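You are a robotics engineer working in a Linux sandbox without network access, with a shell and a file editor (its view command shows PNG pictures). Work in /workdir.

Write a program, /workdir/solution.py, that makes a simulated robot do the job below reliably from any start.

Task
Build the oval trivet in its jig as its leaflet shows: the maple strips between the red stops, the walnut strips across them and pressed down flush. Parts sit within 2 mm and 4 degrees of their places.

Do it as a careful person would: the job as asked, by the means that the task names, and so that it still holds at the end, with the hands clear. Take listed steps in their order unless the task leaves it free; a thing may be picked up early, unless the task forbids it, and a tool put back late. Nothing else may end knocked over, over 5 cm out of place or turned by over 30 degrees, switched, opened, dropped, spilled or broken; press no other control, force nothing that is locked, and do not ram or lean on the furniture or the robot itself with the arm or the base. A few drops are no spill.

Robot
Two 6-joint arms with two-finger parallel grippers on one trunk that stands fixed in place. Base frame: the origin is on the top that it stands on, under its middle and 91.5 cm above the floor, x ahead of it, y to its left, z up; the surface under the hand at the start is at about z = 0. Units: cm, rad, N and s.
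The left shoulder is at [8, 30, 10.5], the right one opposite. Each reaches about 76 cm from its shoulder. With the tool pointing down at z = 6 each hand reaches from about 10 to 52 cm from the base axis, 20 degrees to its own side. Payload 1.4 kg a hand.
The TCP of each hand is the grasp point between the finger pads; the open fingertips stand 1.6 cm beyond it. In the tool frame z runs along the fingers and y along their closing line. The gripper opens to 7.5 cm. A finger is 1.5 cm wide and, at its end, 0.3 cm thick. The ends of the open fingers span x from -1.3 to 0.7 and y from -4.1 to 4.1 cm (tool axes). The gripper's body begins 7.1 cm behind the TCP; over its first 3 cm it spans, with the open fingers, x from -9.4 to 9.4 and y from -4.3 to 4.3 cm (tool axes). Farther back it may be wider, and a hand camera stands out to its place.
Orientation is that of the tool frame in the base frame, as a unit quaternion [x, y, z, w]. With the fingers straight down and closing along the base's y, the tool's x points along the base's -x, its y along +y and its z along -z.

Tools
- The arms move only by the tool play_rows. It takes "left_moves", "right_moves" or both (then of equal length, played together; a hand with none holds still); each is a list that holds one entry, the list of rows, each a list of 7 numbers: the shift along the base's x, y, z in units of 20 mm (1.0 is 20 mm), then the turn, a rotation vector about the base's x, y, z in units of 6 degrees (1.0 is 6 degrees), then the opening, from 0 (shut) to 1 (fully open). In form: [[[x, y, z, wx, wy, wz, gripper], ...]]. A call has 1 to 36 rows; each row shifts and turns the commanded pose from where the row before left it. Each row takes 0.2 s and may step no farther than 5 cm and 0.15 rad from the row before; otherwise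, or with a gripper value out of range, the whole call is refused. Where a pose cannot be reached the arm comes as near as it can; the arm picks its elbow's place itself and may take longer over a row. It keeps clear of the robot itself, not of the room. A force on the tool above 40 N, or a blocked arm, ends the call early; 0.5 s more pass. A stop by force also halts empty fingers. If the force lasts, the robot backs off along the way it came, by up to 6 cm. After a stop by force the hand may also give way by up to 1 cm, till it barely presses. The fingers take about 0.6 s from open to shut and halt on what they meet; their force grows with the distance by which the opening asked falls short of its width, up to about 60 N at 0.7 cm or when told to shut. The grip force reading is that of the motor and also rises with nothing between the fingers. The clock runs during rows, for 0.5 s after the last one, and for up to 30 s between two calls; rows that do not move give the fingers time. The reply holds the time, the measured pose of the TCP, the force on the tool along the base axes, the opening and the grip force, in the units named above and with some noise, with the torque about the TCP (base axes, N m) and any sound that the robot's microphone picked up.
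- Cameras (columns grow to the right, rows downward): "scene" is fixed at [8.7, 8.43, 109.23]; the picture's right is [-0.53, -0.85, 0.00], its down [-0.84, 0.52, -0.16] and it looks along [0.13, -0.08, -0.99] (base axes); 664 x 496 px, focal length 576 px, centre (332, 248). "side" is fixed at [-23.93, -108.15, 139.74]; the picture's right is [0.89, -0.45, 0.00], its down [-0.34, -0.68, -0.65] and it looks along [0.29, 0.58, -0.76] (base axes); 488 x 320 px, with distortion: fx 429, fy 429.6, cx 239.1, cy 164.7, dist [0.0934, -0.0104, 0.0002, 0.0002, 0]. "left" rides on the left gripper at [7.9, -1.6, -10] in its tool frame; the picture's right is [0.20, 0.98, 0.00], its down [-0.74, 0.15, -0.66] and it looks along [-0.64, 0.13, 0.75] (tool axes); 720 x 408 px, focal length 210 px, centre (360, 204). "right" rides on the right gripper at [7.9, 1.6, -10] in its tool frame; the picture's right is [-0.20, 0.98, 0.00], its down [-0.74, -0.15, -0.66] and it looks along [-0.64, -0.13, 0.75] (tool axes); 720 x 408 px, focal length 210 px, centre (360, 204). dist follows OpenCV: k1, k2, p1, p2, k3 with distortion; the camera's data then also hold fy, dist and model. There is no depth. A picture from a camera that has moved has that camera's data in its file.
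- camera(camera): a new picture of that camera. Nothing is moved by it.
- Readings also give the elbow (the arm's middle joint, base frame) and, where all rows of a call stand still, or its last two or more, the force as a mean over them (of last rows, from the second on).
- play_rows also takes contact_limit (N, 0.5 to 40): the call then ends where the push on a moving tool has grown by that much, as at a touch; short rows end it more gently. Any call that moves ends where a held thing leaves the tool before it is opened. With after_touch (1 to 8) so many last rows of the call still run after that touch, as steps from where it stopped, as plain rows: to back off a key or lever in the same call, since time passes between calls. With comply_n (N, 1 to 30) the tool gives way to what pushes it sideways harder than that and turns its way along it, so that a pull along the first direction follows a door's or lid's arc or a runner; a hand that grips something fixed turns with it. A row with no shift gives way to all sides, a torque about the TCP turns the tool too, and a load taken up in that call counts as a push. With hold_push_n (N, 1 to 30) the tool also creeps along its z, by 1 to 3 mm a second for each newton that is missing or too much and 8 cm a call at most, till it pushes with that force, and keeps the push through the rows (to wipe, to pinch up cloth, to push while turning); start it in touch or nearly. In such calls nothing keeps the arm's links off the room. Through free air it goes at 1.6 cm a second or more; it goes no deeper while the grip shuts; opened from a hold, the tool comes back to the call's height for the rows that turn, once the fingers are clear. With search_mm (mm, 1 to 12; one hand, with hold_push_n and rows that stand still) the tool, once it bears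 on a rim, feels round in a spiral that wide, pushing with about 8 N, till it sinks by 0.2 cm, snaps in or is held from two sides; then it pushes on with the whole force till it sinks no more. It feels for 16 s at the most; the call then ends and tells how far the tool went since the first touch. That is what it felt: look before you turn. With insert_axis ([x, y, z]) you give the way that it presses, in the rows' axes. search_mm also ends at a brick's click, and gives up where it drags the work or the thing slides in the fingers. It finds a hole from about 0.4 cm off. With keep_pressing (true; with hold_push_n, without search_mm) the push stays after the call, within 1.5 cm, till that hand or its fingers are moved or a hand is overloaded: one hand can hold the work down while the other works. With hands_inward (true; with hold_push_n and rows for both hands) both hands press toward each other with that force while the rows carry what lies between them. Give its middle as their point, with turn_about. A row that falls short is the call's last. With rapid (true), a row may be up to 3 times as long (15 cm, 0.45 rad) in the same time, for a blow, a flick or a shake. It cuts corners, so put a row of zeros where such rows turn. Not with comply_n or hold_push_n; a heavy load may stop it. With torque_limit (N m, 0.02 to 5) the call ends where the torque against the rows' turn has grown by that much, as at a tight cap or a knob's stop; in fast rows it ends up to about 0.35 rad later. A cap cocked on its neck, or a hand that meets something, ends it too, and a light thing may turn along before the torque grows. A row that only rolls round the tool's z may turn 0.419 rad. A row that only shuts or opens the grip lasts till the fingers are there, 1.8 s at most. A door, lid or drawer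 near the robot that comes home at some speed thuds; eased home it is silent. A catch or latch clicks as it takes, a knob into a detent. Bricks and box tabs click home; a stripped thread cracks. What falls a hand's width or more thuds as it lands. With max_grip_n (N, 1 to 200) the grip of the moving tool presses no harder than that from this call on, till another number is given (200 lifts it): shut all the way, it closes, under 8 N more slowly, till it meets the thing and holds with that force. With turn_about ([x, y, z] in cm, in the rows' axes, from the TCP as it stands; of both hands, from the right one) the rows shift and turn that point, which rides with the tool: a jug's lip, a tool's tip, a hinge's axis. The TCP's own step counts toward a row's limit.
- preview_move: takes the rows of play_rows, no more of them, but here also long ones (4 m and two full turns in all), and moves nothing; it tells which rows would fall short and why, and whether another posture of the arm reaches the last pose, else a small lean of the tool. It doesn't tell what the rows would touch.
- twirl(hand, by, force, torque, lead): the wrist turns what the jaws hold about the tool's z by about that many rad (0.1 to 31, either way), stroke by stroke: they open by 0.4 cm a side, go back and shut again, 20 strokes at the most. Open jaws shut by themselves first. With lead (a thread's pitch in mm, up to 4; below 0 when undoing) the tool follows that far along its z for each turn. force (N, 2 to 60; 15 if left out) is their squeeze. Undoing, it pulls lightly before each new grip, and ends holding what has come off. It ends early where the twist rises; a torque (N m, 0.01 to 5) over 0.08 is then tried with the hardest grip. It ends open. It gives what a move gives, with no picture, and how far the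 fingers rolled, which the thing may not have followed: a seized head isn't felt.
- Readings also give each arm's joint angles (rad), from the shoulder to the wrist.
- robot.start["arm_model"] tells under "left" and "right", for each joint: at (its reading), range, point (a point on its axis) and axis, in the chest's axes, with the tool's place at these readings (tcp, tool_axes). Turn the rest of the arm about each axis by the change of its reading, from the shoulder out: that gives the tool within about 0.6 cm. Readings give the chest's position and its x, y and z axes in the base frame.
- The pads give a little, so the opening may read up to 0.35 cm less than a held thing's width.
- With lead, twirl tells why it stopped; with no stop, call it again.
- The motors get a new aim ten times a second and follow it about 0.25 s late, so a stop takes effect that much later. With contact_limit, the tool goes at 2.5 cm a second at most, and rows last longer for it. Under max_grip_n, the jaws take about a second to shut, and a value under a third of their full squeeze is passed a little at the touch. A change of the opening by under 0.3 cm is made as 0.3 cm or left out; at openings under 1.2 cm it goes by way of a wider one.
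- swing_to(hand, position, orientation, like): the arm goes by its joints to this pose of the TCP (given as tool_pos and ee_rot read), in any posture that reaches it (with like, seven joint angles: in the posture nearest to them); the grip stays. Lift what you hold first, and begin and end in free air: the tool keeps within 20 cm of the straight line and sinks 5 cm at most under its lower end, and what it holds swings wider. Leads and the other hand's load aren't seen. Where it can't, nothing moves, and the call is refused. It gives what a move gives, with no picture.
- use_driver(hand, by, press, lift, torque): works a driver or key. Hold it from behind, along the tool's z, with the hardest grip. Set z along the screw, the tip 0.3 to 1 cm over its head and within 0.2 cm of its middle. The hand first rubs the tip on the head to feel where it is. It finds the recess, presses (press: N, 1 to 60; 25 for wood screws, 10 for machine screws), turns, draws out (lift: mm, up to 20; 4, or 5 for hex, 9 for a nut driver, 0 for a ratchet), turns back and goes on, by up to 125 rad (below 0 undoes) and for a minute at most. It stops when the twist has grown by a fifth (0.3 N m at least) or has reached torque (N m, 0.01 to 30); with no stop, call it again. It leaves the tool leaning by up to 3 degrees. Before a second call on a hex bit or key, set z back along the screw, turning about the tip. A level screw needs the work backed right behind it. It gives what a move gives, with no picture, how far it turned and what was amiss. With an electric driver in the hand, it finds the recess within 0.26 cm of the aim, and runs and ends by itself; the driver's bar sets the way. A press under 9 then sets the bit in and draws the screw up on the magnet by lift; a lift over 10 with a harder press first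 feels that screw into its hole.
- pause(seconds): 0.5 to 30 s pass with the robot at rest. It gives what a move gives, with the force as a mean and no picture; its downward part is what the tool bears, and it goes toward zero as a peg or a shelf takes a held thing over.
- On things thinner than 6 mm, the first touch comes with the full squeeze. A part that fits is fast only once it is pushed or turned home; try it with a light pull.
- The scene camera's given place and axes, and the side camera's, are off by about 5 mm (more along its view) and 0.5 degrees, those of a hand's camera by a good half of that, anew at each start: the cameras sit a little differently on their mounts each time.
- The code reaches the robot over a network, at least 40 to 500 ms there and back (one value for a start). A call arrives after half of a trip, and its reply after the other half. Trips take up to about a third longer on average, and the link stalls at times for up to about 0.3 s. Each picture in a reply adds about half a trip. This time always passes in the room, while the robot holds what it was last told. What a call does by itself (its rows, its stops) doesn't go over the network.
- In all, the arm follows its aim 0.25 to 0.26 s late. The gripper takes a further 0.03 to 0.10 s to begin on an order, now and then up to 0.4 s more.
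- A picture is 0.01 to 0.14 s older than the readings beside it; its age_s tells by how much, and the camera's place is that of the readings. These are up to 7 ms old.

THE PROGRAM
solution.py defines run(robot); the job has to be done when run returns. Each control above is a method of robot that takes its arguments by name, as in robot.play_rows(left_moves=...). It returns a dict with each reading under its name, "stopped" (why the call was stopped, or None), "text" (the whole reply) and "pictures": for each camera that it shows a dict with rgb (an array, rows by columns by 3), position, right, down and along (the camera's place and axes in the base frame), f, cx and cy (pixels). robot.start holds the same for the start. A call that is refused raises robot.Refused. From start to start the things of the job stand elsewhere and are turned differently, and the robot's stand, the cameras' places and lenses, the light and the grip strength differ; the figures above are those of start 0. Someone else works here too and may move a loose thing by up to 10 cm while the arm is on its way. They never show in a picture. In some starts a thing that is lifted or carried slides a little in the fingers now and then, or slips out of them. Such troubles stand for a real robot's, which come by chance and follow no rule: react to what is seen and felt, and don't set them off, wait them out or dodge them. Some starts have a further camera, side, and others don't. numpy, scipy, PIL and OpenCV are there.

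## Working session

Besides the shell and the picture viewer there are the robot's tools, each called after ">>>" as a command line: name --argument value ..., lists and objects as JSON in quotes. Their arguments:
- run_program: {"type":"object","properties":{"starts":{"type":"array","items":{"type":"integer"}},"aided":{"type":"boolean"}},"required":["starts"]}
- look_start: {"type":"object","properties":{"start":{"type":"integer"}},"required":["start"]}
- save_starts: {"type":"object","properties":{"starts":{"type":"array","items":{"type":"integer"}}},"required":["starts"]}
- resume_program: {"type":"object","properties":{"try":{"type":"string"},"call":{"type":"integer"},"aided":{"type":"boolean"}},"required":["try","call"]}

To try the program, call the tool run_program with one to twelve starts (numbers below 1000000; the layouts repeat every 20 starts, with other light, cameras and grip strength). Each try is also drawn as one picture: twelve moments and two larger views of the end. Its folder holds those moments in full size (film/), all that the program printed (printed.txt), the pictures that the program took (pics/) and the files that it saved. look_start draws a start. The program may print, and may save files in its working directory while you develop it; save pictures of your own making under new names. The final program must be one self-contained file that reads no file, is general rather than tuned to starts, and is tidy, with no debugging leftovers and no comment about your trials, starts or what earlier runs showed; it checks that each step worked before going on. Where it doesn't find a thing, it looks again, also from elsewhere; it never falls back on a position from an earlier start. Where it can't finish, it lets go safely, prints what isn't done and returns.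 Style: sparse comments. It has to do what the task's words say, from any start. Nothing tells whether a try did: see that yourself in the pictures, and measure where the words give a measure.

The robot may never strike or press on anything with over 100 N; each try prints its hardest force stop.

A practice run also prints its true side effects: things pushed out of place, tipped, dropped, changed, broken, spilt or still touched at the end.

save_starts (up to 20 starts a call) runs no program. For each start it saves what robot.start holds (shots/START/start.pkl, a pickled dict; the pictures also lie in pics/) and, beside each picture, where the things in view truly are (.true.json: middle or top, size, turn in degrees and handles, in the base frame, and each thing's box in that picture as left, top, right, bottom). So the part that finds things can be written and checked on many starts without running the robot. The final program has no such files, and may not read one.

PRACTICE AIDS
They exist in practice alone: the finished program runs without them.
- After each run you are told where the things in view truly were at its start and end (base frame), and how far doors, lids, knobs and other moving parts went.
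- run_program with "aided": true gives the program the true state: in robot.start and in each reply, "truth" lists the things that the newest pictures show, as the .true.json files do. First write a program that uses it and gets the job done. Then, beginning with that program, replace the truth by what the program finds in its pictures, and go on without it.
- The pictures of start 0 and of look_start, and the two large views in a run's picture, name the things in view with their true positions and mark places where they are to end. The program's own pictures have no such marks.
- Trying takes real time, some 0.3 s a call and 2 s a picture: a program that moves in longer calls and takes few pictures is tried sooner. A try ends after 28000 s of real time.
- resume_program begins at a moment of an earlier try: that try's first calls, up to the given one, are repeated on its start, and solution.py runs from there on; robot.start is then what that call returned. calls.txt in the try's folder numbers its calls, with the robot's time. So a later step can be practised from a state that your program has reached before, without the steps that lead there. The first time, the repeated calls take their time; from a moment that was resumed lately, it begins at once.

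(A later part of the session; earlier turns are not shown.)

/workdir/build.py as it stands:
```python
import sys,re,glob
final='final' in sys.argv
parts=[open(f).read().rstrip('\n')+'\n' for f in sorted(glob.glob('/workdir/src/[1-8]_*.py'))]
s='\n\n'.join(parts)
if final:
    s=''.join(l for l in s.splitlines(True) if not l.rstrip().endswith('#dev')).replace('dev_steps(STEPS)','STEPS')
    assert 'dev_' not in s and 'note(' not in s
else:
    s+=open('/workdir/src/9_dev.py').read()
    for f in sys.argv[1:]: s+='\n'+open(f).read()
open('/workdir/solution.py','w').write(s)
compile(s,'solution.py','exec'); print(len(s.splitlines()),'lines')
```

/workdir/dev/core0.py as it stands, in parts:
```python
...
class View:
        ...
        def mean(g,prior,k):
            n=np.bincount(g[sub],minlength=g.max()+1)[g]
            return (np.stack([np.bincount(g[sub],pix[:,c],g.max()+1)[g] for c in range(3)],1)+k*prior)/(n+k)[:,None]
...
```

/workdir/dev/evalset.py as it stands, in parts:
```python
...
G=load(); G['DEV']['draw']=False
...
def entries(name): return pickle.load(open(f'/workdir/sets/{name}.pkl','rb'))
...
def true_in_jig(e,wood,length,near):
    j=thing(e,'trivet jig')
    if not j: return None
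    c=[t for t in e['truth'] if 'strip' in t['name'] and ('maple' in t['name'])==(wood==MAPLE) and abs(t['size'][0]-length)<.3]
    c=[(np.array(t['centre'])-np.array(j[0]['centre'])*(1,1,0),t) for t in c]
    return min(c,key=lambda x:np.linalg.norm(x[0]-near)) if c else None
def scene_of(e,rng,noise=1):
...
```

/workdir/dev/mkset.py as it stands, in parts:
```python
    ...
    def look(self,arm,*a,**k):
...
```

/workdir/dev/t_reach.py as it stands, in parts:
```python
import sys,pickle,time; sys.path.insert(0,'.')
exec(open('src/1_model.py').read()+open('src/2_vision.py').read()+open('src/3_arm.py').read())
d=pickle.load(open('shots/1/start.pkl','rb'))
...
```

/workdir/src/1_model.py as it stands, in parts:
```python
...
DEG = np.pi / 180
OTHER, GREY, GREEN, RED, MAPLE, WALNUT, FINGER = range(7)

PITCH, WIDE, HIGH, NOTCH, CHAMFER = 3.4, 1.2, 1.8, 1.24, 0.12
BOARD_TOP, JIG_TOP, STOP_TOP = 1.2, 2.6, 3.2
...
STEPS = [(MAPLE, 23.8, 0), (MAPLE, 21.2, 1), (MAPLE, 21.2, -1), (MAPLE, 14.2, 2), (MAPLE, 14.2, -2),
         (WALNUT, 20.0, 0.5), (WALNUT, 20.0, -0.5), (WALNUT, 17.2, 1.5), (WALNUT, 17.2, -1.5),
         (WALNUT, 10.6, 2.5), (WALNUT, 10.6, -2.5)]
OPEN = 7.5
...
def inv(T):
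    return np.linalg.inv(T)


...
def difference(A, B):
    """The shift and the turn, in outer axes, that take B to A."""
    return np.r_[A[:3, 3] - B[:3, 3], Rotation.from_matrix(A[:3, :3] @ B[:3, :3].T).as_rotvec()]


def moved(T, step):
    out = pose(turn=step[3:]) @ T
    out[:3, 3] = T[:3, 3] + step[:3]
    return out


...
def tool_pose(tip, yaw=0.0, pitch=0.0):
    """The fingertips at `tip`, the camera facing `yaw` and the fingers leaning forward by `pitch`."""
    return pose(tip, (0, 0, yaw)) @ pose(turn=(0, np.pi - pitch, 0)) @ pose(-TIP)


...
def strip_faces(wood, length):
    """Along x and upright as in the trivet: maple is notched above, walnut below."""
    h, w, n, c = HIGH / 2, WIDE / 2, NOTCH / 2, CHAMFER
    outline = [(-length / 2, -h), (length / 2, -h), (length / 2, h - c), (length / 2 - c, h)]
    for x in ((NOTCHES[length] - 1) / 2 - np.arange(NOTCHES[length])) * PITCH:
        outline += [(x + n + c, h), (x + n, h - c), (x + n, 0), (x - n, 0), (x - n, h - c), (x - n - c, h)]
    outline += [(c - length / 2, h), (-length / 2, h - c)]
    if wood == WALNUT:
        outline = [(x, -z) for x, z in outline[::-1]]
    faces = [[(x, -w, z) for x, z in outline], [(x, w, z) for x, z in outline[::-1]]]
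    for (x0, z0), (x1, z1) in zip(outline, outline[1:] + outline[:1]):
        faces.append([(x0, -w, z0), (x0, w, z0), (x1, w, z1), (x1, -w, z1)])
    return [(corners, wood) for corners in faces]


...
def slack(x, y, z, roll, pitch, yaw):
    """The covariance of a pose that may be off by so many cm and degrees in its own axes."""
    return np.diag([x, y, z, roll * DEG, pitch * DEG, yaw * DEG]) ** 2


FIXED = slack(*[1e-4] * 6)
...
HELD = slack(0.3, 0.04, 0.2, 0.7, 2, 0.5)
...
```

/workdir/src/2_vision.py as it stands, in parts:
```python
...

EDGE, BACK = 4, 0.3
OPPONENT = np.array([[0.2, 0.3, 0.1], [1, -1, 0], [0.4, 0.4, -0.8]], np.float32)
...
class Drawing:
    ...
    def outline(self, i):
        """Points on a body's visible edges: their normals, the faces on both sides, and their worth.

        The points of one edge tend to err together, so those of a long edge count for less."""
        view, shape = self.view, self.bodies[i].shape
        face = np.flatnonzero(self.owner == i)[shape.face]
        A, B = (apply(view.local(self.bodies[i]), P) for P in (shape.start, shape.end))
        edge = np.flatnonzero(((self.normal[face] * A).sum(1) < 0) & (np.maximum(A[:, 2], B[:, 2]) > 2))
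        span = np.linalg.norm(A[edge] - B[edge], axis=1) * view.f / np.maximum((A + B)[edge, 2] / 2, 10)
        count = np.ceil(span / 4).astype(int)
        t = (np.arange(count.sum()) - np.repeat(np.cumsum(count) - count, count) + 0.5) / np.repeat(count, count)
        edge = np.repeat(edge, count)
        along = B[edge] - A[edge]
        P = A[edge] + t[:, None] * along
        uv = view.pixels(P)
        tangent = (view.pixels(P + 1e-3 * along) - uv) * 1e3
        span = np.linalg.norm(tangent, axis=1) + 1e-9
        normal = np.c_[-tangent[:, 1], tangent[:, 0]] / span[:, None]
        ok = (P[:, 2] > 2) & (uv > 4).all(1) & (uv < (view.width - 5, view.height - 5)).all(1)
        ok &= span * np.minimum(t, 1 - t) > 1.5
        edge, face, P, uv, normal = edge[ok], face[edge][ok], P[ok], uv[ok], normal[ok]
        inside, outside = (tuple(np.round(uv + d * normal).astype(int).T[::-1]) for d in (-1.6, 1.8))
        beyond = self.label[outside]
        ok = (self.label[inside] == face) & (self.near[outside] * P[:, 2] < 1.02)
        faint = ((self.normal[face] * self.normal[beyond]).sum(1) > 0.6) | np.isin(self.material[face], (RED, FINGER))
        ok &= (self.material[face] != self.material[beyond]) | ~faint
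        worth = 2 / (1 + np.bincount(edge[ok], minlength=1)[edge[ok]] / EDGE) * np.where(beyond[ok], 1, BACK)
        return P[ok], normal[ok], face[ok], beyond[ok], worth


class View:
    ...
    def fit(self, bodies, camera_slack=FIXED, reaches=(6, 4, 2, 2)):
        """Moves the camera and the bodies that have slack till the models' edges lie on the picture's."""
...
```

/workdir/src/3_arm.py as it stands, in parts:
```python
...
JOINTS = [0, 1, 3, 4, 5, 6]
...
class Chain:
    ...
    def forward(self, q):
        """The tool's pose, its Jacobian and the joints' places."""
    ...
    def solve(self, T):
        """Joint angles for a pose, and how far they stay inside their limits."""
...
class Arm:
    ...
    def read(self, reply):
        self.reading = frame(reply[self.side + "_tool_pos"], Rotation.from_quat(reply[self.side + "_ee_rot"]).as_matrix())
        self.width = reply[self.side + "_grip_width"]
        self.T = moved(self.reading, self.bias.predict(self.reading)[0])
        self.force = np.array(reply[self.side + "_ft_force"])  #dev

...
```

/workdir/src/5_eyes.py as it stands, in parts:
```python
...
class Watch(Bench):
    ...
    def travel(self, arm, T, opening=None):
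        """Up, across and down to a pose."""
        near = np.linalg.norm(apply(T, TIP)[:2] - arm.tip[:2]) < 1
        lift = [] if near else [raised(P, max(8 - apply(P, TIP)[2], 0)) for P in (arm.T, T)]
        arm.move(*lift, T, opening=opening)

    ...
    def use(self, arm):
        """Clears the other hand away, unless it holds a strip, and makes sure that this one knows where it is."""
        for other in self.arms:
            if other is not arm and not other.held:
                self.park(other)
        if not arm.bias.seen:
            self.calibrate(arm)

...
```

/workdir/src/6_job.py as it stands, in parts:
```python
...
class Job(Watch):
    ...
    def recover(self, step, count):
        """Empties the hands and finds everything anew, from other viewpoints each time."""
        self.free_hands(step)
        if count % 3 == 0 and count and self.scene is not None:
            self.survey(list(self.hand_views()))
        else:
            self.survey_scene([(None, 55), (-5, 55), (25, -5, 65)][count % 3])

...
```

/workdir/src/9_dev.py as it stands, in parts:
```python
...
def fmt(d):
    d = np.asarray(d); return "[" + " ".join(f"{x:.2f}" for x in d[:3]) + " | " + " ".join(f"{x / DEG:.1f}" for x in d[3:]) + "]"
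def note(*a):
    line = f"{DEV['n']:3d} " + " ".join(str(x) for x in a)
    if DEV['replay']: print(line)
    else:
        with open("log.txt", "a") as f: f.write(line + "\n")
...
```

View /workdir/view/r.png

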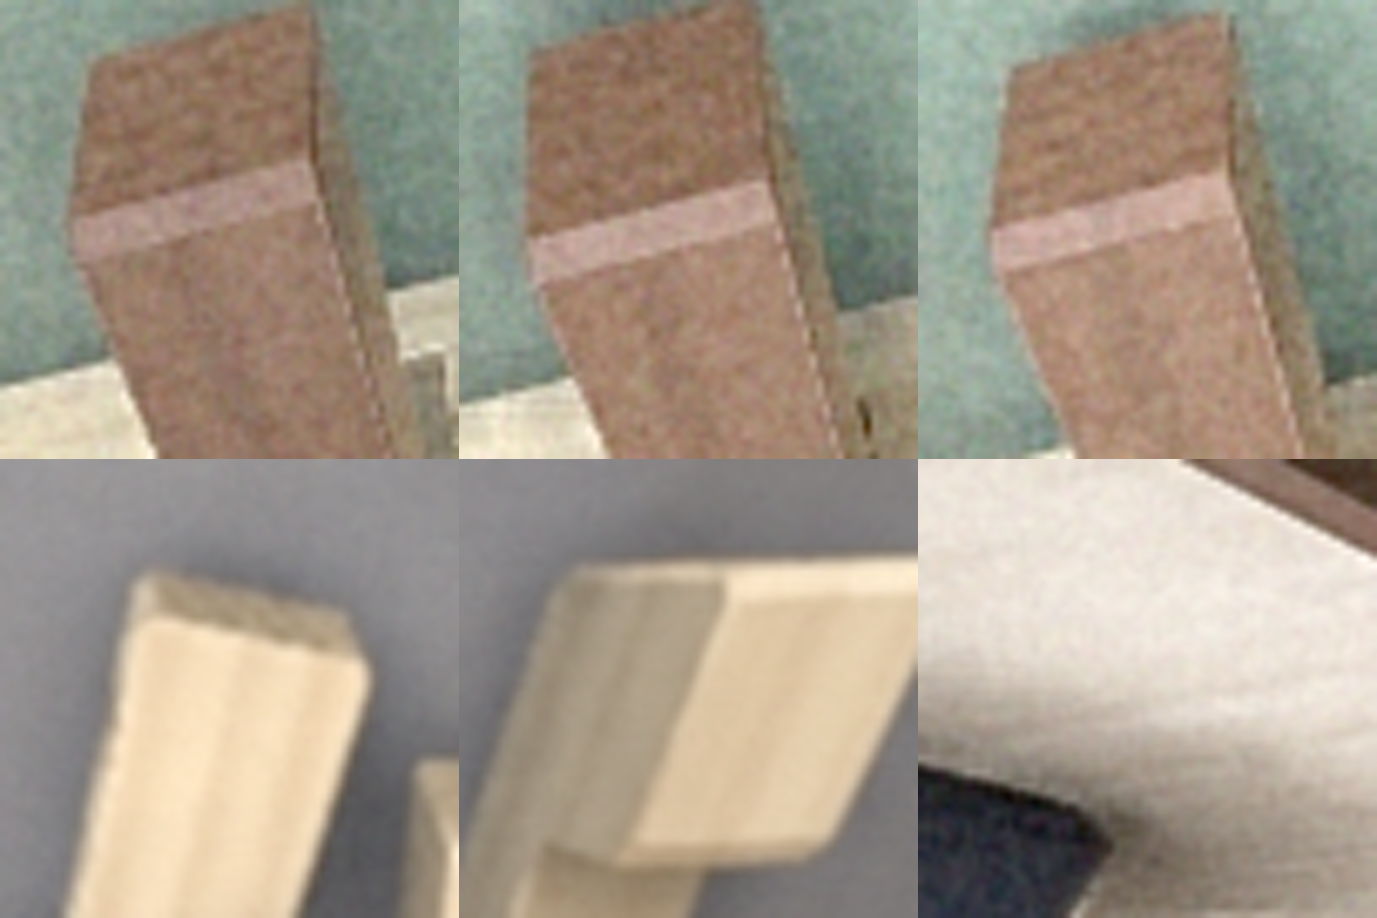

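```bash
cd /workdir && python3 - <<'E'
p='src/1_model.py'; s=open(p).read()
s=s.replace("outline = [(-length / 2, -h), (length / 2, -h), (length / 2, h - c), (length / 2 - c, h)]","end = [(length / 2 - c, -h), (length / 2, c - h), (length / 2, h - c), (length / 2 - c, h)]\n    outline = list(end)")
s=s.replace("    outline += [(c - length / 2, h), (-length / 2, h - c)]\n","    outline += [(-x, z) for x, z in end[::-1]]\n")
s=s.replace("3.4, 1.2, 1.8, 1.24, 0.12","3.4, 1.2, 1.8, 1.24, 0.15")
open(p,'w').write(s)
p='src/2_vision.py'; s=open(p).read()
s=s.replace("""        inside, outside = (tuple(np.round(uv + d * normal).astype(int).T[::-1]) for d in (-1.6, 1.8))""","""        deeper, inside, outside = (tuple(np.round(uv + d * normal).astype(int).T[::-1]) for d in (-DEEP, -1.6, 1.8))""")
s=s.replace("        faint = (","        ok &= (self.label[deeper] == face) | (self.material[face] != WALNUT)\n        faint = (")
s=s.replace("EDGE, BACK = 4, 0.3","EDGE, BACK, DEEP = 4, 0.3, 1.6")
open(p,'w').write(s)
E
python3 build.py; cat > dev/t_held.py <<'E'
import sys; sys.path.insert(0,'/workdir/dev')
from evalset import *
es=entries('010_start11'); seqs=[]
for a,e in zip(es,es[1:]):
    if e['held'] and e['held'][0]==WALNUT:
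        if not a['held']: seqs.append([])
        seqs[-1].append(e)
seqs=[s for s in seqs if s[0]['n'] not in (146,179,221,345)]
print([(s[0]['n'],len(s)) for s in seqs])
for name,deep,sl,track in (('fixed',1.6,FIXED,0),('now',1.6,HELD,1),('now deep',3.5,HELD,1),('tight',1.6,slack(.1,.03,.06,.3,.4,.3),1),('tight deep',3.5,slack(.1,.03,.06,.3,.4,.3),1),('anchored deep',3.5,slack(.2,.04,.1,.4,.6,.4),0)):
    G['DEEP']=deep; rng=np.random.default_rng(0); errs=[]; ms=[]
    for s in seqs:
        hold=s[0]['pre']['hold']
        for e in s[:5]:
            v,B,loose,held,f=scene_of(e,rng,0.3); held.T=inv(e['mount'])@hold; held.slack=sl
            v.fit(loose+[held,B.board,B.jig,f],2*slack(.12,.12,.12,.3,.3,.3),(4,3,2,2))
            if track: hold=e['mount']@held.T
            T=inv(B.jig.T)@v.T@held.T; t=true_in_jig(e,*e['held'][:2],T[:3,3])
            if t and t[1]['tilt']<1.5: errs.append([*(T[:3,3]-t[0]),abs(T[2,0])/DEG-t[1]['tilt']]); ms.append(held.match)
    errs=np.array(errs); print(name,len(errs),'mean',errs.mean(0).round(3),'sd',errs.std(0).round(3),'max',np.abs(errs).max(0).round(2),'match',np.mean(ms).round(2))
E
time python3 dev/t_held.py
```

```text
1457 lines
[(119, 3), (293, 13), (403, 9), (445, 16), (531, 20), (593, 19), (680, 3), (703, 3), (726, 4), (760, 5)]
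fixed 40 mean [-0.049 -0.061 -0.061  0.335] sd [0.064 0.034 0.052 1.183] max [0.14 0.14 0.19 5.21] match 0.47
now 40 mean [ 0.043 -0.048 -0.101  0.399] sd [0.072 0.032 0.062 1.062] max [0.3  0.13 0.21 4.65] match 0.58
now deep 40 mean [ 0.043 -0.05  -0.102  0.401] sd [0.063 0.032 0.057 1.169] max [0.24 0.13 0.19 5.04] match 0.63
tight 40 mean [ 0.008 -0.05  -0.063  0.312] sd [0.052 0.032 0.054 1.164] max [0.12 0.13 0.19 5.13] match 0.55
tight deep 40 mean [ 0.008 -0.051 -0.062  0.305] sd [0.053 0.033 0.055 1.163] max [0.12 0.13 0.19 5.1 ] match 0.61
anchored deep 40 mean [ 0.01  -0.055 -0.066  0.311] sd [0.05  0.034 0.054 1.18 ] max [0.12 0.14 0.19 5.19] match 0.61
real	0m52.088s
user	1m41.462s
sys	0m1.297s
```

```bash
cd /workdir && awk '$1>=390' runs/010_start11/log.txt | grep -v "look [lr]\|rolls\|hover miss\|held again" | cut -c1-140 | head -100
```

```text
390   sits? [-0.    0.06  0.01  0.19 -0.07] 0.58 TRUE [-0.  0. -0.] yaw 0.0 tilt 0
390 STEP (5, 20.0, -0.5)
392   sits? [  3.86 -33.16 -42.82  -0.92  -2.83] 0.76 TRUE [-0.   3.4 -0. ] yaw 0.0 tilt 0
392 take right [-2.31 0.00 0.03 | 0.0 -20.0 0.0] [1. 1.]
394   take error 2.2 [0.04 0.22 0.40 | 0.8 0.5 0.2] 0.73
396   take error 0 [0.08 0.03 0.30 | 0.1 0.2 0.0] 0.63
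398   take error 0 [0.01 0.06 0.23 | 0.0 0.3 0.0] 0.64
400   take error 0 [0.08 0.08 0.05 | 0.1 0.3 0.1] 0.63
401   width 1.12 lag [-0.03 0.02 -0.04 | 0.0 0.0 0.0]
419   down [ 0.03 -0.   -0.04  0.31  0.3 ] lag [-0.06 -0.05 -0.08 | 0.0 0.0 0.0] [-0.2 -1.1 -0.8] TRUE [0.  0.  0.4] yaw 0.0 tilt 0
424   sits? [ 0.13  0.03 -0.    0.13 -0.08] 0.64 TRUE [0.1 0.  0. ] yaw 0.0 tilt 0
426   pressed lag [-0.05 0.22 -0.47 | 0.1 0.2 -0.1] [-1.9 -1.7 17.4]
429   sits? [ 0.17  0.05 -0.01  0.25 -0.15] 0.61 TRUE [ 0.1 -0.   0. ] yaw 0.0 tilt 0
429 STEP (5, 20.0, -0.5)
431   sits? [-0.02  0.06 -0.01  0.03 -0.03] 0.61 TRUE [ 0.1  0.  -0. ] yaw 0.0 tilt 0
433   pressed lag [0.19 0.05 -0.46 | -0.2 -0.3 -0.4] [-2.7 -1.5 20.6]
436   sits? [ 0.07  0.06 -0.01  0.18 -0.11] 0.62 TRUE [ 0.1  0.1 -0. ] yaw 0.0 tilt 0
436 STEP (5, 17.2, 1.5)
438   sits? [  1.42 -22.35 -22.35  -1.4   -1.4 ] 0.76 TRUE [ 0.  -3.4  0. ] yaw 0.0 tilt 0
438 take right [-2.31 0.00 0.03 | 0.0 -20.0 0.0] [1. 1.]
440   take error 2.2 [0.19 0.12 0.04 | 0.4 0.5 0.5] 0.75
442   take error 0 [0.06 0.03 0.05 | 0.1 0.0 0.3] 0.67
443   width 1.12 lag [0.07 0.00 0.13 | -0.2 0.2 0.2]
451   down [0.12 0.16 0.43 0.65 0.99] lag [-0.13 -0.13 -0.53 | -0.5 0.2 0.0] [-1.3  0.1 12.6] TRUE [0.1 0.3 0.9] yaw 1.0 tilt 1
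453   down [0.16 0.17 0.43 0.6  0.96] lag [-0.12 -0.24 -0.54 | -0.8 1.1 -0.4] [-0.4 -0.7 13.1] TRUE [0.1 0.4 0.9] yaw 1.0 tilt 1
458   down [ 0.03 -0.08  0.07  0.76  1.14] lag [0.07 0.03 -0.60 | -0.2 0.2 -0.2] [-2.  -1.1 17.5] TRUE [0.  0.1 1. ] yaw 0.0 tilt 0
460   down [ 0.04 -0.06  0.07  0.82  1.07] lag [-0.09 0.07 -0.65 | 0.0 0.7 0.1] [-1.1 -0.9 16.1] TRUE [0.  0.1 1. ] yaw 0.0 tilt 0
471   down [ 0.08 -0.05  0.12  0.45  0.97] lag [0.02 -0.00 -0.39 | -0.0 0.5 -0.1] [-0.4 -0.3  5.9] TRUE [0.  0.1 0.8] yaw 0.0 tilt 1
473   down [ 0.09 -0.03  0.12  0.44  0.82] lag [-0.06 0.01 -0.34 | -0.3 1.0 -0.1] [ 0.  -0.3  3.8] TRUE [0.  0.1 0.7] yaw 0.0 tilt 0
474 SETBACK the strip won't go in
475 put down at [ 28.3 -20.1   2.1] 0
488 STOPPED right None ['right hand out of reach, approached as far as the arm can: row 13 (row 13: the arm would meet the other arm; short 
488 SETBACK out of reach
496 STOPPED right None ['right hand out of reach, approached as far as the arm can: row 12 (row 12: the arm would meet the other arm; short 
496 SETBACK out of reach
522 survey kit [28.27 -3.96] 0 17.2:[ -0.1 -15.9   2.1]@0 17.2:[  6.2 -30.4   2.1]@0 10.6:[ 10.4 -26.1   2.1]@0 10.6:[ -4.1 -26.1   2.1]@0
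522 STEP (5, 17.2, 1.5)
524   sits? [ -0.   -20.98 -21.07  -1.4   -1.4 ] 0.63 TRUE [ 0.  -3.4  0. ] yaw 0.0 tilt 0
524 take right [-2.31 0.00 0.03 | 0.0 -20.0 0.0] [0.9 1. ]
526   take error 2.2 [0.08 0.09 0.01 | 0.4 0.7 0.1] 0.68
528   take error 0 [0.06 0.08 0.13 | 0.1 0.2 0.1] 0.7
529   width 1.08 lag [-0.01 0.05 0.02 | -0.1 0.2 -0.0]
547   down [0.31 0.05 0.17 1.02 1.29] lag [-0.04 -0.02 -0.78 | -0.9 0.6 -0.1] [-3.  -0.8 21.7] TRUE [0.5 0.  0.9] yaw 0.0 tilt 1
549   down [0.52 0.01 0.22 0.8  1.38] lag [-0.24 -0.06 -0.90 | -0.8 1.0 -0.3] [-3.  -1.2 22.6] TRUE [0.6 0.1 0.9] yaw 0.0 tilt 0
558   down [0.47 0.03 0.26 0.82 1.57] lag [-0.14 -0.06 -0.82 | -0.4 1.2 -0.0] [-3.5 -1.6 24.3] TRUE [0.5 0.1 0.9] yaw 0.0 tilt 0
560   down [0.54 0.02 0.24 0.78 1.49] lag [-0.34 -0.14 -0.91 | -0.4 2.3 -0.3] [-2.2 -0.4 18.4] TRUE [0.6 0.1 0.9] yaw 0.0 tilt 0
565   down [ 0.01 -0.04 -0.08  0.8   1.58] lag [0.17 0.08 -0.80 | -0.1 -0.3 0.1] [-2.4 -1.5 16.9] TRUE [ 0.1 -0.1  0.9] yaw -1.0 tilt 1
567   down [ 0.01  0.02 -0.05  0.76  1.51] lag [0.09 0.03 -0.81 | -0.3 0.1 0.1] [-3.4  0.3 16.3] TRUE [ 0.1 -0.1  0.9] yaw -1.0 tilt 1
568 SETBACK the strip won't go in
569 put down at [ 28.2 -20.1   2.1] 0
583 survey kit [28.28 -3.98] 0 17.2:[  0.2 -15.8   2.1]@0 17.2:[  6.2 -29.8   2.1]@0 10.6:[ -4.1 -25.6   2.1]@0 10.6:[ 10.2 -25.6   2.1]@0
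583 STEP (5, 17.2, 1.5)
586   sits? [  0.21 -21.12 -21.34  -1.4   -1.4 ] 0.72 TRUE [ 0.1 -3.3 -0. ] yaw 0.0 tilt 0
586 take right [-2.31 0.00 0.03 | 0.0 -20.0 0.0] [0.95 1.  ]
588   take error 2.2 [0.01 0.15 0.25 | 0.5 0.2 0.4] 0.75
590   take error 0 [0.01 0.03 0.09 | 0.1 0.0 0.4] 0.64
591   width 1.12 lag [-0.04 0.06 0.03 | 0.4 0.1 -0.0]
599   down [ 0.37 -0.01  0.13  0.77  1.07] lag [-0.18 0.03 -0.61 | -0.3 1.1 0.4] [-2.3 -1.4 13.5] TRUE [0.4 0.1 0.9] yaw 0.0 tilt 0
601   down [ 0.51 -0.01  0.12  0.65  1.12] lag [-0.33 -0.06 -0.64 | -0.5 1.3 0.1] [-1.1 -0.8 13.1] TRUE [0.4 0.1 0.9] yaw 0.0 tilt 0
618   down [0.07 0.1  0.13 1.16 1.03] lag [-0.15 -0.01 -0.80 | -0.9 0.9 0.0] [-2.2  0.2 14. ] TRUE [0.5 0.  0.9] yaw 0.0 tilt 1
620   down [0.05 0.12 0.15 1.17 1.07] lag [-0.09 -0.12 -0.84 | -1.0 1.4 -0.0] [-1.7 -1.  14.1] TRUE [0.5 0.  0.9] yaw 0.0 tilt 1
625   down [ 0.08 -0.14  0.05  2.03  1.99] lag [-0.01 0.30 -1.08 | 0.8 1.5 -0.1] [-7.6 -3.4 28.3] TRUE [ 0.6 -0.2  1.8] yaw 1.0 tilt 1
626 STOPPED right stopped in row 5 (right hand): the force on the tool passed its limit at 42 N (the readings are from after the stop); the 
627   down [-0.05 -0.13  0.1   2.11  1.91] lag [0.02 -0.04 -0.02 | -0.1 -0.0 -0.0] [-4.6 -1.8 15. ] TRUE [ 0.7 -0.1  1.8] yaw 1.0 tilt 1
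628 SETBACK the strip won't go in
629 put down at [ 28.2 -20.1   2.1] 0
645 STOPPED right None ['right hand out of reach, approached as far as the arm can: row 12 (row 12: the arm would meet the other arm; short 
645 SETBACK out of reach
671 survey kit [28.31 -3.92] 0 17.2:[  0.7 -16.2   2.1]@0 17.2:[  6.2 -30.4   2.1]@0 10.6:[ 10.4 -26.1   2.1]@0 10.6:[ -4.1 -26.2   2.1]@0
671 STEP (5, 17.2, 1.5)
673   sits? [  0.59 -21.03 -21.28  -1.4   -1.4 ] 0.67 TRUE [ 0.1 -3.4  0. ] yaw 0.0 tilt 0
673 take right [-2.31 0.00 0.03 | 0.0 -20.0 0.0] [0.95 1.  ]
675   take error 2.2 [0.37 0.18 0.04 | 0.3 0.7 0.0] 0.7
677   take error 0 [0.11 0.19 0.10 | 0.1 0.1 0.1] 0.66
678   width 1.12 lag [-0.02 0.04 0.13 | 0.1 0.1 -0.4]
684   down [ 0.1  -0.05  0.04  0.22  0.53] lag [0.13 -0.06 -0.14 | -0.2 -0.2 -0.1] [-0.4 -1.2 -0.9] TRUE [0.1 0.  0.5] yaw 0.0 tilt 0
689   sits? [-0.01  0.05  0.14 -0.03  0.55] 0.65 TRUE [0.  0.1 0. ] yaw 0.0 tilt 0
691   pressed lag [0.06 -0.06 -0.50 | 0.1 0.3 0.0] [-1.3 -3.2  9.3]
694   sits? [-0.07  0.01  0.06 -0.1   0.04] 0.55 TRUE [ 0.1  0.1 -0. ] yaw 0.0 tilt 0
694 STEP (5, 17.2, -1.5)
696   sits? [  6.35 -25.38 -25.43  -1.41  -1.4 ] 0.67 TRUE [0.1 3.4 0. ] yaw 0.0 tilt 0
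696 take right [-2.31 0.00 0.03 | 0.0 -20.0 0.0] [1. 1.]
698   take error 2.2 [0.03 0.06 0.02 | 0.1 0.4 0.4] 0.7
700   take error 0 [0.13 0.03 0.07 | 0.5 0.2 0.3] 0.62
701   width 1.12 lag [-0.03 -0.06 0.04 | 0.0 0.0 0.0]
707   down [ 0.05 -0.07  0.06  0.13  0.53] lag [-0.03 0.10 -0.13 | -0.1 0.1 0.3] [1.  1.8 0.4] TRUE [0.  0.  0.4] yaw 0.0 tilt 1
712   sits? [ 0.01 -0.03  0.13 -0.05  0.47] 0.68 TRUE [-0.  0.  0.] yaw 0.0 tilt 0
714   pressed lag [-0.07 -0.01 -0.49 | -0.1 0.2 0.0] [-0.9 -0.2 10.7]
717   sits? [ 0.06 -0.04  0.06 -0.09  0.12] 0.64 TRUE [ 0.1  0.  -0. ] yaw 0.0 tilt 0
717 STEP (5, 10.6, 2.5)
719   sits? [ -4.1  -34.59 -34.62  -1.4   -1.4 ] 0.67 TRUE [ 0.1 -3.4 -0. ] yaw 0.0 tilt 0
719 take right [1.60 0.00 0.15 | 0.0 0.0 0.0] [1. 1.]
721   take error 2.2 [0.05 0.02 0.12 | 0.4 0.1 0.1] 0.73
723   take error 0 [0.11 0.02 0.00 | 0.2 0.2 0.1] 0.67
724   width 1.08 lag [0.02 -0.02 0.04 | 0.0 -0.1 0.0]
732   down [0.05 0.   0.01 0.35 0.4 ] lag [0.09 -0.10 -0.05 | -0.1 -0.4 0.1] [ 0.1  0.3 -0.1] TRUE [0.1 0.1 0.4] yaw 0.0 tilt 1
737   sits? [0.   0.05 0.06 0.3  0.42] 0.65 TRUE [ 0.1  0.1 -0. ] yaw 0.0 tilt 0
739   pressed lag [0.03 0.01 -0.53 | 0.1 0.4 0.1] [-0.7  1.   9.5]
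742   sits? [-0.04  0.06  0.09  0.11  0.51] 0.64 TRUE [ 0.1  0.1 -0. ] yaw 0.0 tilt 0
742 STEP (5, 10.6, 2.5)
```

```bash
cd /workdir && cat > dev/x_dither.py <<'E'
def build(self):
    self.recover(STEPS[0],0)
    arm=self.arms[1]; self.use(arm)
    T0=self.jig.T@tool_pose((-2,1.7,6.0),0,20*DEG)
    self.travel(arm,T0,1.2); self.look(arm)
    C=arm.sent.copy(); rng=np.random.default_rng(1)
    def play(poses):
        at=arm.sent; rows=[]
        for P in poses:
            d=difference(P,at); at=P; rows.append([*map(float,d/([2]*3+[6*DEG]*3)),1.2/OPEN])
        r=self.robot.play_rows(right_moves=[rows]); arm.read(r); arm.sent=at; return r
    def ease(A,B,n): return [moved(A,s*difference(B,A)) for s in (1-np.cos(np.linspace(0,np.pi,n+1)[1:]))/2]
    q0=arm.chain.solve(C)[0]; J=arm.chain.forward(q0)[1]
    def dith(amps,hold,dq): return [moved(C,a*(J@(np.array(dq)*DEG))) for a in amps for _ in range(hold)]+[C]*2
    dirs=[rng.normal(size=6)*([1,1,.5]+[2*DEG]*3)+(0,0,1,0,0,0) for _ in range(6)]
    kinds={'none':[C]*2,'slow':dith([1,-.8,.6,-.45,.3,-.15],2,[.5,.5,-.5,1,1,1]),'fast':dith([1,-1,.8,-.8,.6,-.6,.4,-.4,.2,-.2],1,[.5,.5,-.5,1,1,1]),'small':dith([1,-.8,.6,-.45,.3,-.15],2,[.25,.25,-.25,.5,.5,.5])}
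    for name,tail in kinds.items():
        for d in dirs:
            A=moved(C,d); play(ease(C,A,5)+[A]); r=play(ease(A,C,5)+tail)
            q=np.array(r['right_joint angles'])[JOINTS]
            if name in('none','slow'): self.look(arm)
            note('D',name,fmt(difference(arm.reading,C)),((q-q0)/DEG).round(2),'true',fmt(difference(inv(self.jig.T)@arm.T,inv(self.jig.T)@T0)) if name in('none','slow') else '')
Job.build=build
E
python3 build.py dev/x_dither.py
```

```text
1481 lines
```

>>> run_program --starts '[12]' --aided true

```text
start 12: the program ran to its end; ended at 168 s after 70 calls; force stops 0; side effects: none; picture: runs/011_start12/film.png
truly, at the start (base frame, cm): short notched maple strip middle [28.8, 26.0, 2.1], turned 0.0 degrees; medium notched maple strip middle [36.0, 34.8, 2.1], turned 0.0 degrees; long notched maple strip middle [36.0, 17.2, 2.1], turned 0.0 degrees; medium notched maple strip middle [37.0, 21.6, 2.1], turned 0.0 degrees; short notched maple strip middle [41.0, 30.4, 2.1], turned 0.0 degrees; short notched walnut strip middle [28.5, -26.0, 2.1], turned 0.0 degrees; medium notched walnut strip middle [34.0, -17.2, 2.1], turned 0.0 degrees; long notched walnut strip middle [34.4, -39.9, 0.6], turned 178.0 degrees; long notched walnut strip middle [37.5, -21.6, 2.1], turned 0.0 degrees; medium notched walnut strip middle [39.0, -30.4, 2.1], turned 0.0 degrees; short notched walnut strip middle [43.0, -26.0, 2.1], turned 0.0 degrees; featherboard leaflet middle [63.1, 24.0, 13.3], turned -90.0 degrees; trivet leaflet middle [63.0, -20.9, 13.3], turned -90.0 degrees; ear defenders middle [58.0, -51.6, 4.1], turned -90.0 degrees; grey kit board middle [36.0, 0.0, 0.6], turned -90.0 degrees; trivet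 jig middle [32.5, 0.0, 2.2], turned -90.0 degrees
truly, at the end (base frame, cm): short notched maple strip middle [28.8, 26.0, 2.1], turned 0.0 degrees; medium notched maple strip middle [36.0, 34.8, 2.1], turned 0.0 degrees; long notched maple strip middle [36.0, 17.2, 2.1], turned 0.0 degrees; medium notched maple strip middle [37.0, 21.6, 2.1], turned 0.0 degrees; short notched maple strip middle [41.0, 30.4, 2.1], turned 0.0 degrees; short notched walnut strip middle [28.5, -26.0, 2.1], turned 0.0 degrees; medium notched walnut strip middle [34.0, -17.2, 2.1], turned 0.0 degrees; long notched walnut strip middle [34.4, -39.9, 0.6], turned 178.0 degrees; long notched walnut strip middle [37.5, -21.6, 2.1], turned 0.0 degrees; medium notched walnut strip middle [39.0, -30.4, 2.1], turned 0.0 degrees; short notched walnut strip middle [43.0, -26.0, 2.1], turned 0.0 degrees; trivet jig middle [32.5, 0.0, 2.2], turned -90.0 degrees; grey kit board middle [36.0, 0.0, 0.6], turned -90.0 degrees; trivet leaflet middle [63.0, -20.9, 13.3], turned -90.0 degrees; featherboard leaflet middle [63.1, 24.0, 13.3], turned -90.0 degrees; ear defenders middle [58.0, -51.6, 4.1], turned -90.0 degrees
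```

```bash
cd /workdir && grep " D \|rror" $(ls -d runs/*/ | tail -1)log.txt | cut -c1-200
```

```text
 12 D none [-0.04 -0.01 -0.08 | -0.3 0.3 0.1] [ 0.03  0.48 -0.55  0.56 -0.04 -0.02] true [0.06 0.04 -0.14 | -0.3 0.3 -0.1]
 15 D none [-0.05 0.03 0.12 | 0.1 0.0 0.1] [ 0.03 -0.03 -0.27  0.16 -0.04 -0.02] true [0.08 0.10 0.11 | 0.2 -0.2 -0.2]
 18 D none [-0.13 -0.05 0.09 | 0.2 0.1 -0.2] [ 0.03 -0.32  0.13  0.04 -0.04  0.27] true [-0.02 0.02 0.08 | 0.3 -0.1 -0.5]
 21 D none [-0.13 -0.00 -0.03 | 0.0 0.5 0.4] [-0.09  0.2  -0.27  0.33 -0.44 -0.31] true [0.04 0.02 -0.04 | 0.0 0.4 0.0]
 24 D none [-0.04 0.07 0.09 | 0.0 0.1 0.1] [ 0.03  0.2  -0.55  0.44 -0.15 -0.02] true [0.13 0.11 0.08 | 0.1 -0.0 -0.2]
 27 D none [-0.06 0.11 0.05 | 0.2 -0.0 0.5] [ 0.14  0.08 -0.15 -0.07 -0.15 -0.42] true [0.20 0.10 0.04 | 0.3 -0.1 0.0]
 30 D slow [-0.02 0.08 0.04 | -0.1 0.0 -0.1] [ 0.14  0.31 -0.44  0.33  0.08  0.15] true [0.22 0.06 -0.01 | -0.0 -0.1 -0.5]
 33 D slow [0.01 0.05 -0.06 | -0.0 -0.0 0.1] [ 0.03  0.31 -0.27  0.04  0.08 -0.14] true [0.17 0.09 -0.09 | -0.0 -0.2 -0.2]
 36 D slow [0.06 -0.01 0.00 | -0.1 0.2 -0.1] [-0.09  0.37 -0.44  0.33 -0.15 -0.02] true [0.20 0.05 -0.03 | -0.0 0.1 -0.4]
 39 D slow [0.08 0.00 -0.06 | 0.0 0.0 -0.2] [-0.09  0.2  -0.15  0.04  0.08  0.09] true [0.26 0.03 -0.10 | 0.1 -0.2 -0.5]
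 42 D slow [-0.10 -0.06 -0.04 | -0.0 0.2 0.2] [-0.09 -0.03  0.08  0.04 -0.15 -0.25] true [0.13 -0.05 -0.12 | -0.0 0.1 -0.2]
 45 D slow [0.01 -0.03 -0.05 | 0.1 0.0 -0.2] [-0.09  0.08 -0.04 -0.07  0.08  0.15] true [0.17 0.03 -0.08 | 0.1 -0.1 -0.5]
 47 D fast [0.06 -0.02 0.02 | 0.0 0.2 -0.0] [-0.2   0.2  -0.27  0.16 -0.21 -0.14] true 
 49 D fast [0.05 0.01 0.04 | -0.1 0.0 0.3] [-0.09  0.2  -0.33  0.16 -0.15 -0.31] true 
 51 D fast [0.12 -0.02 0.03 | 0.0 0.1 -0.0] [-0.2   0.08 -0.27  0.16 -0.15 -0.25] true 
 53 D fast [0.11 -0.04 -0.02 | 0.1 0.3 -0.0] [-0.38  0.2  -0.27  0.04 -0.44 -0.25] true 
 55 D fast [0.12 -0.07 0.05 | -0.1 0.2 0.1] [-0.26  0.2  -0.44  0.33 -0.15 -0.25] true 
 57 D fast [0.15 -0.08 -0.01 | 0.1 0.1 -0.0] [-0.26 -0.03 -0.04 -0.07 -0.15 -0.14] true 
 59 D small [0.14 -0.07 -0.05 | 0.1 0.2 -0.3] [-0.38  0.08 -0.04 -0.07 -0.21 -0.14] true 
 61 D small [0.14 -0.06 -0.03 | -0.0 0.2 0.2] [-0.38  0.2  -0.15  0.04 -0.32 -0.42] true 
 63 D small [0.13 -0.10 0.06 | -0.1 0.2 -0.1] [-0.26  0.2  -0.33  0.33 -0.15 -0.25] true 
 65 D small [0.12 -0.03 0.02 | 0.1 0.2 -0.0] [-0.26  0.08 -0.15 -0.07 -0.32 -0.25] true 
 67 D small [0.22 -0.08 0.06 | 0.1 -0.1 -0.0] [-0.38 -0.03 -0.15 -0.07 -0.15 -0.42] true 
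 69 D small [0.13 -0.05 0.04 | -0.0 0.2 0.2] [-0.26  0.08 -0.27  0.16 -0.21 -0.42] true 
```

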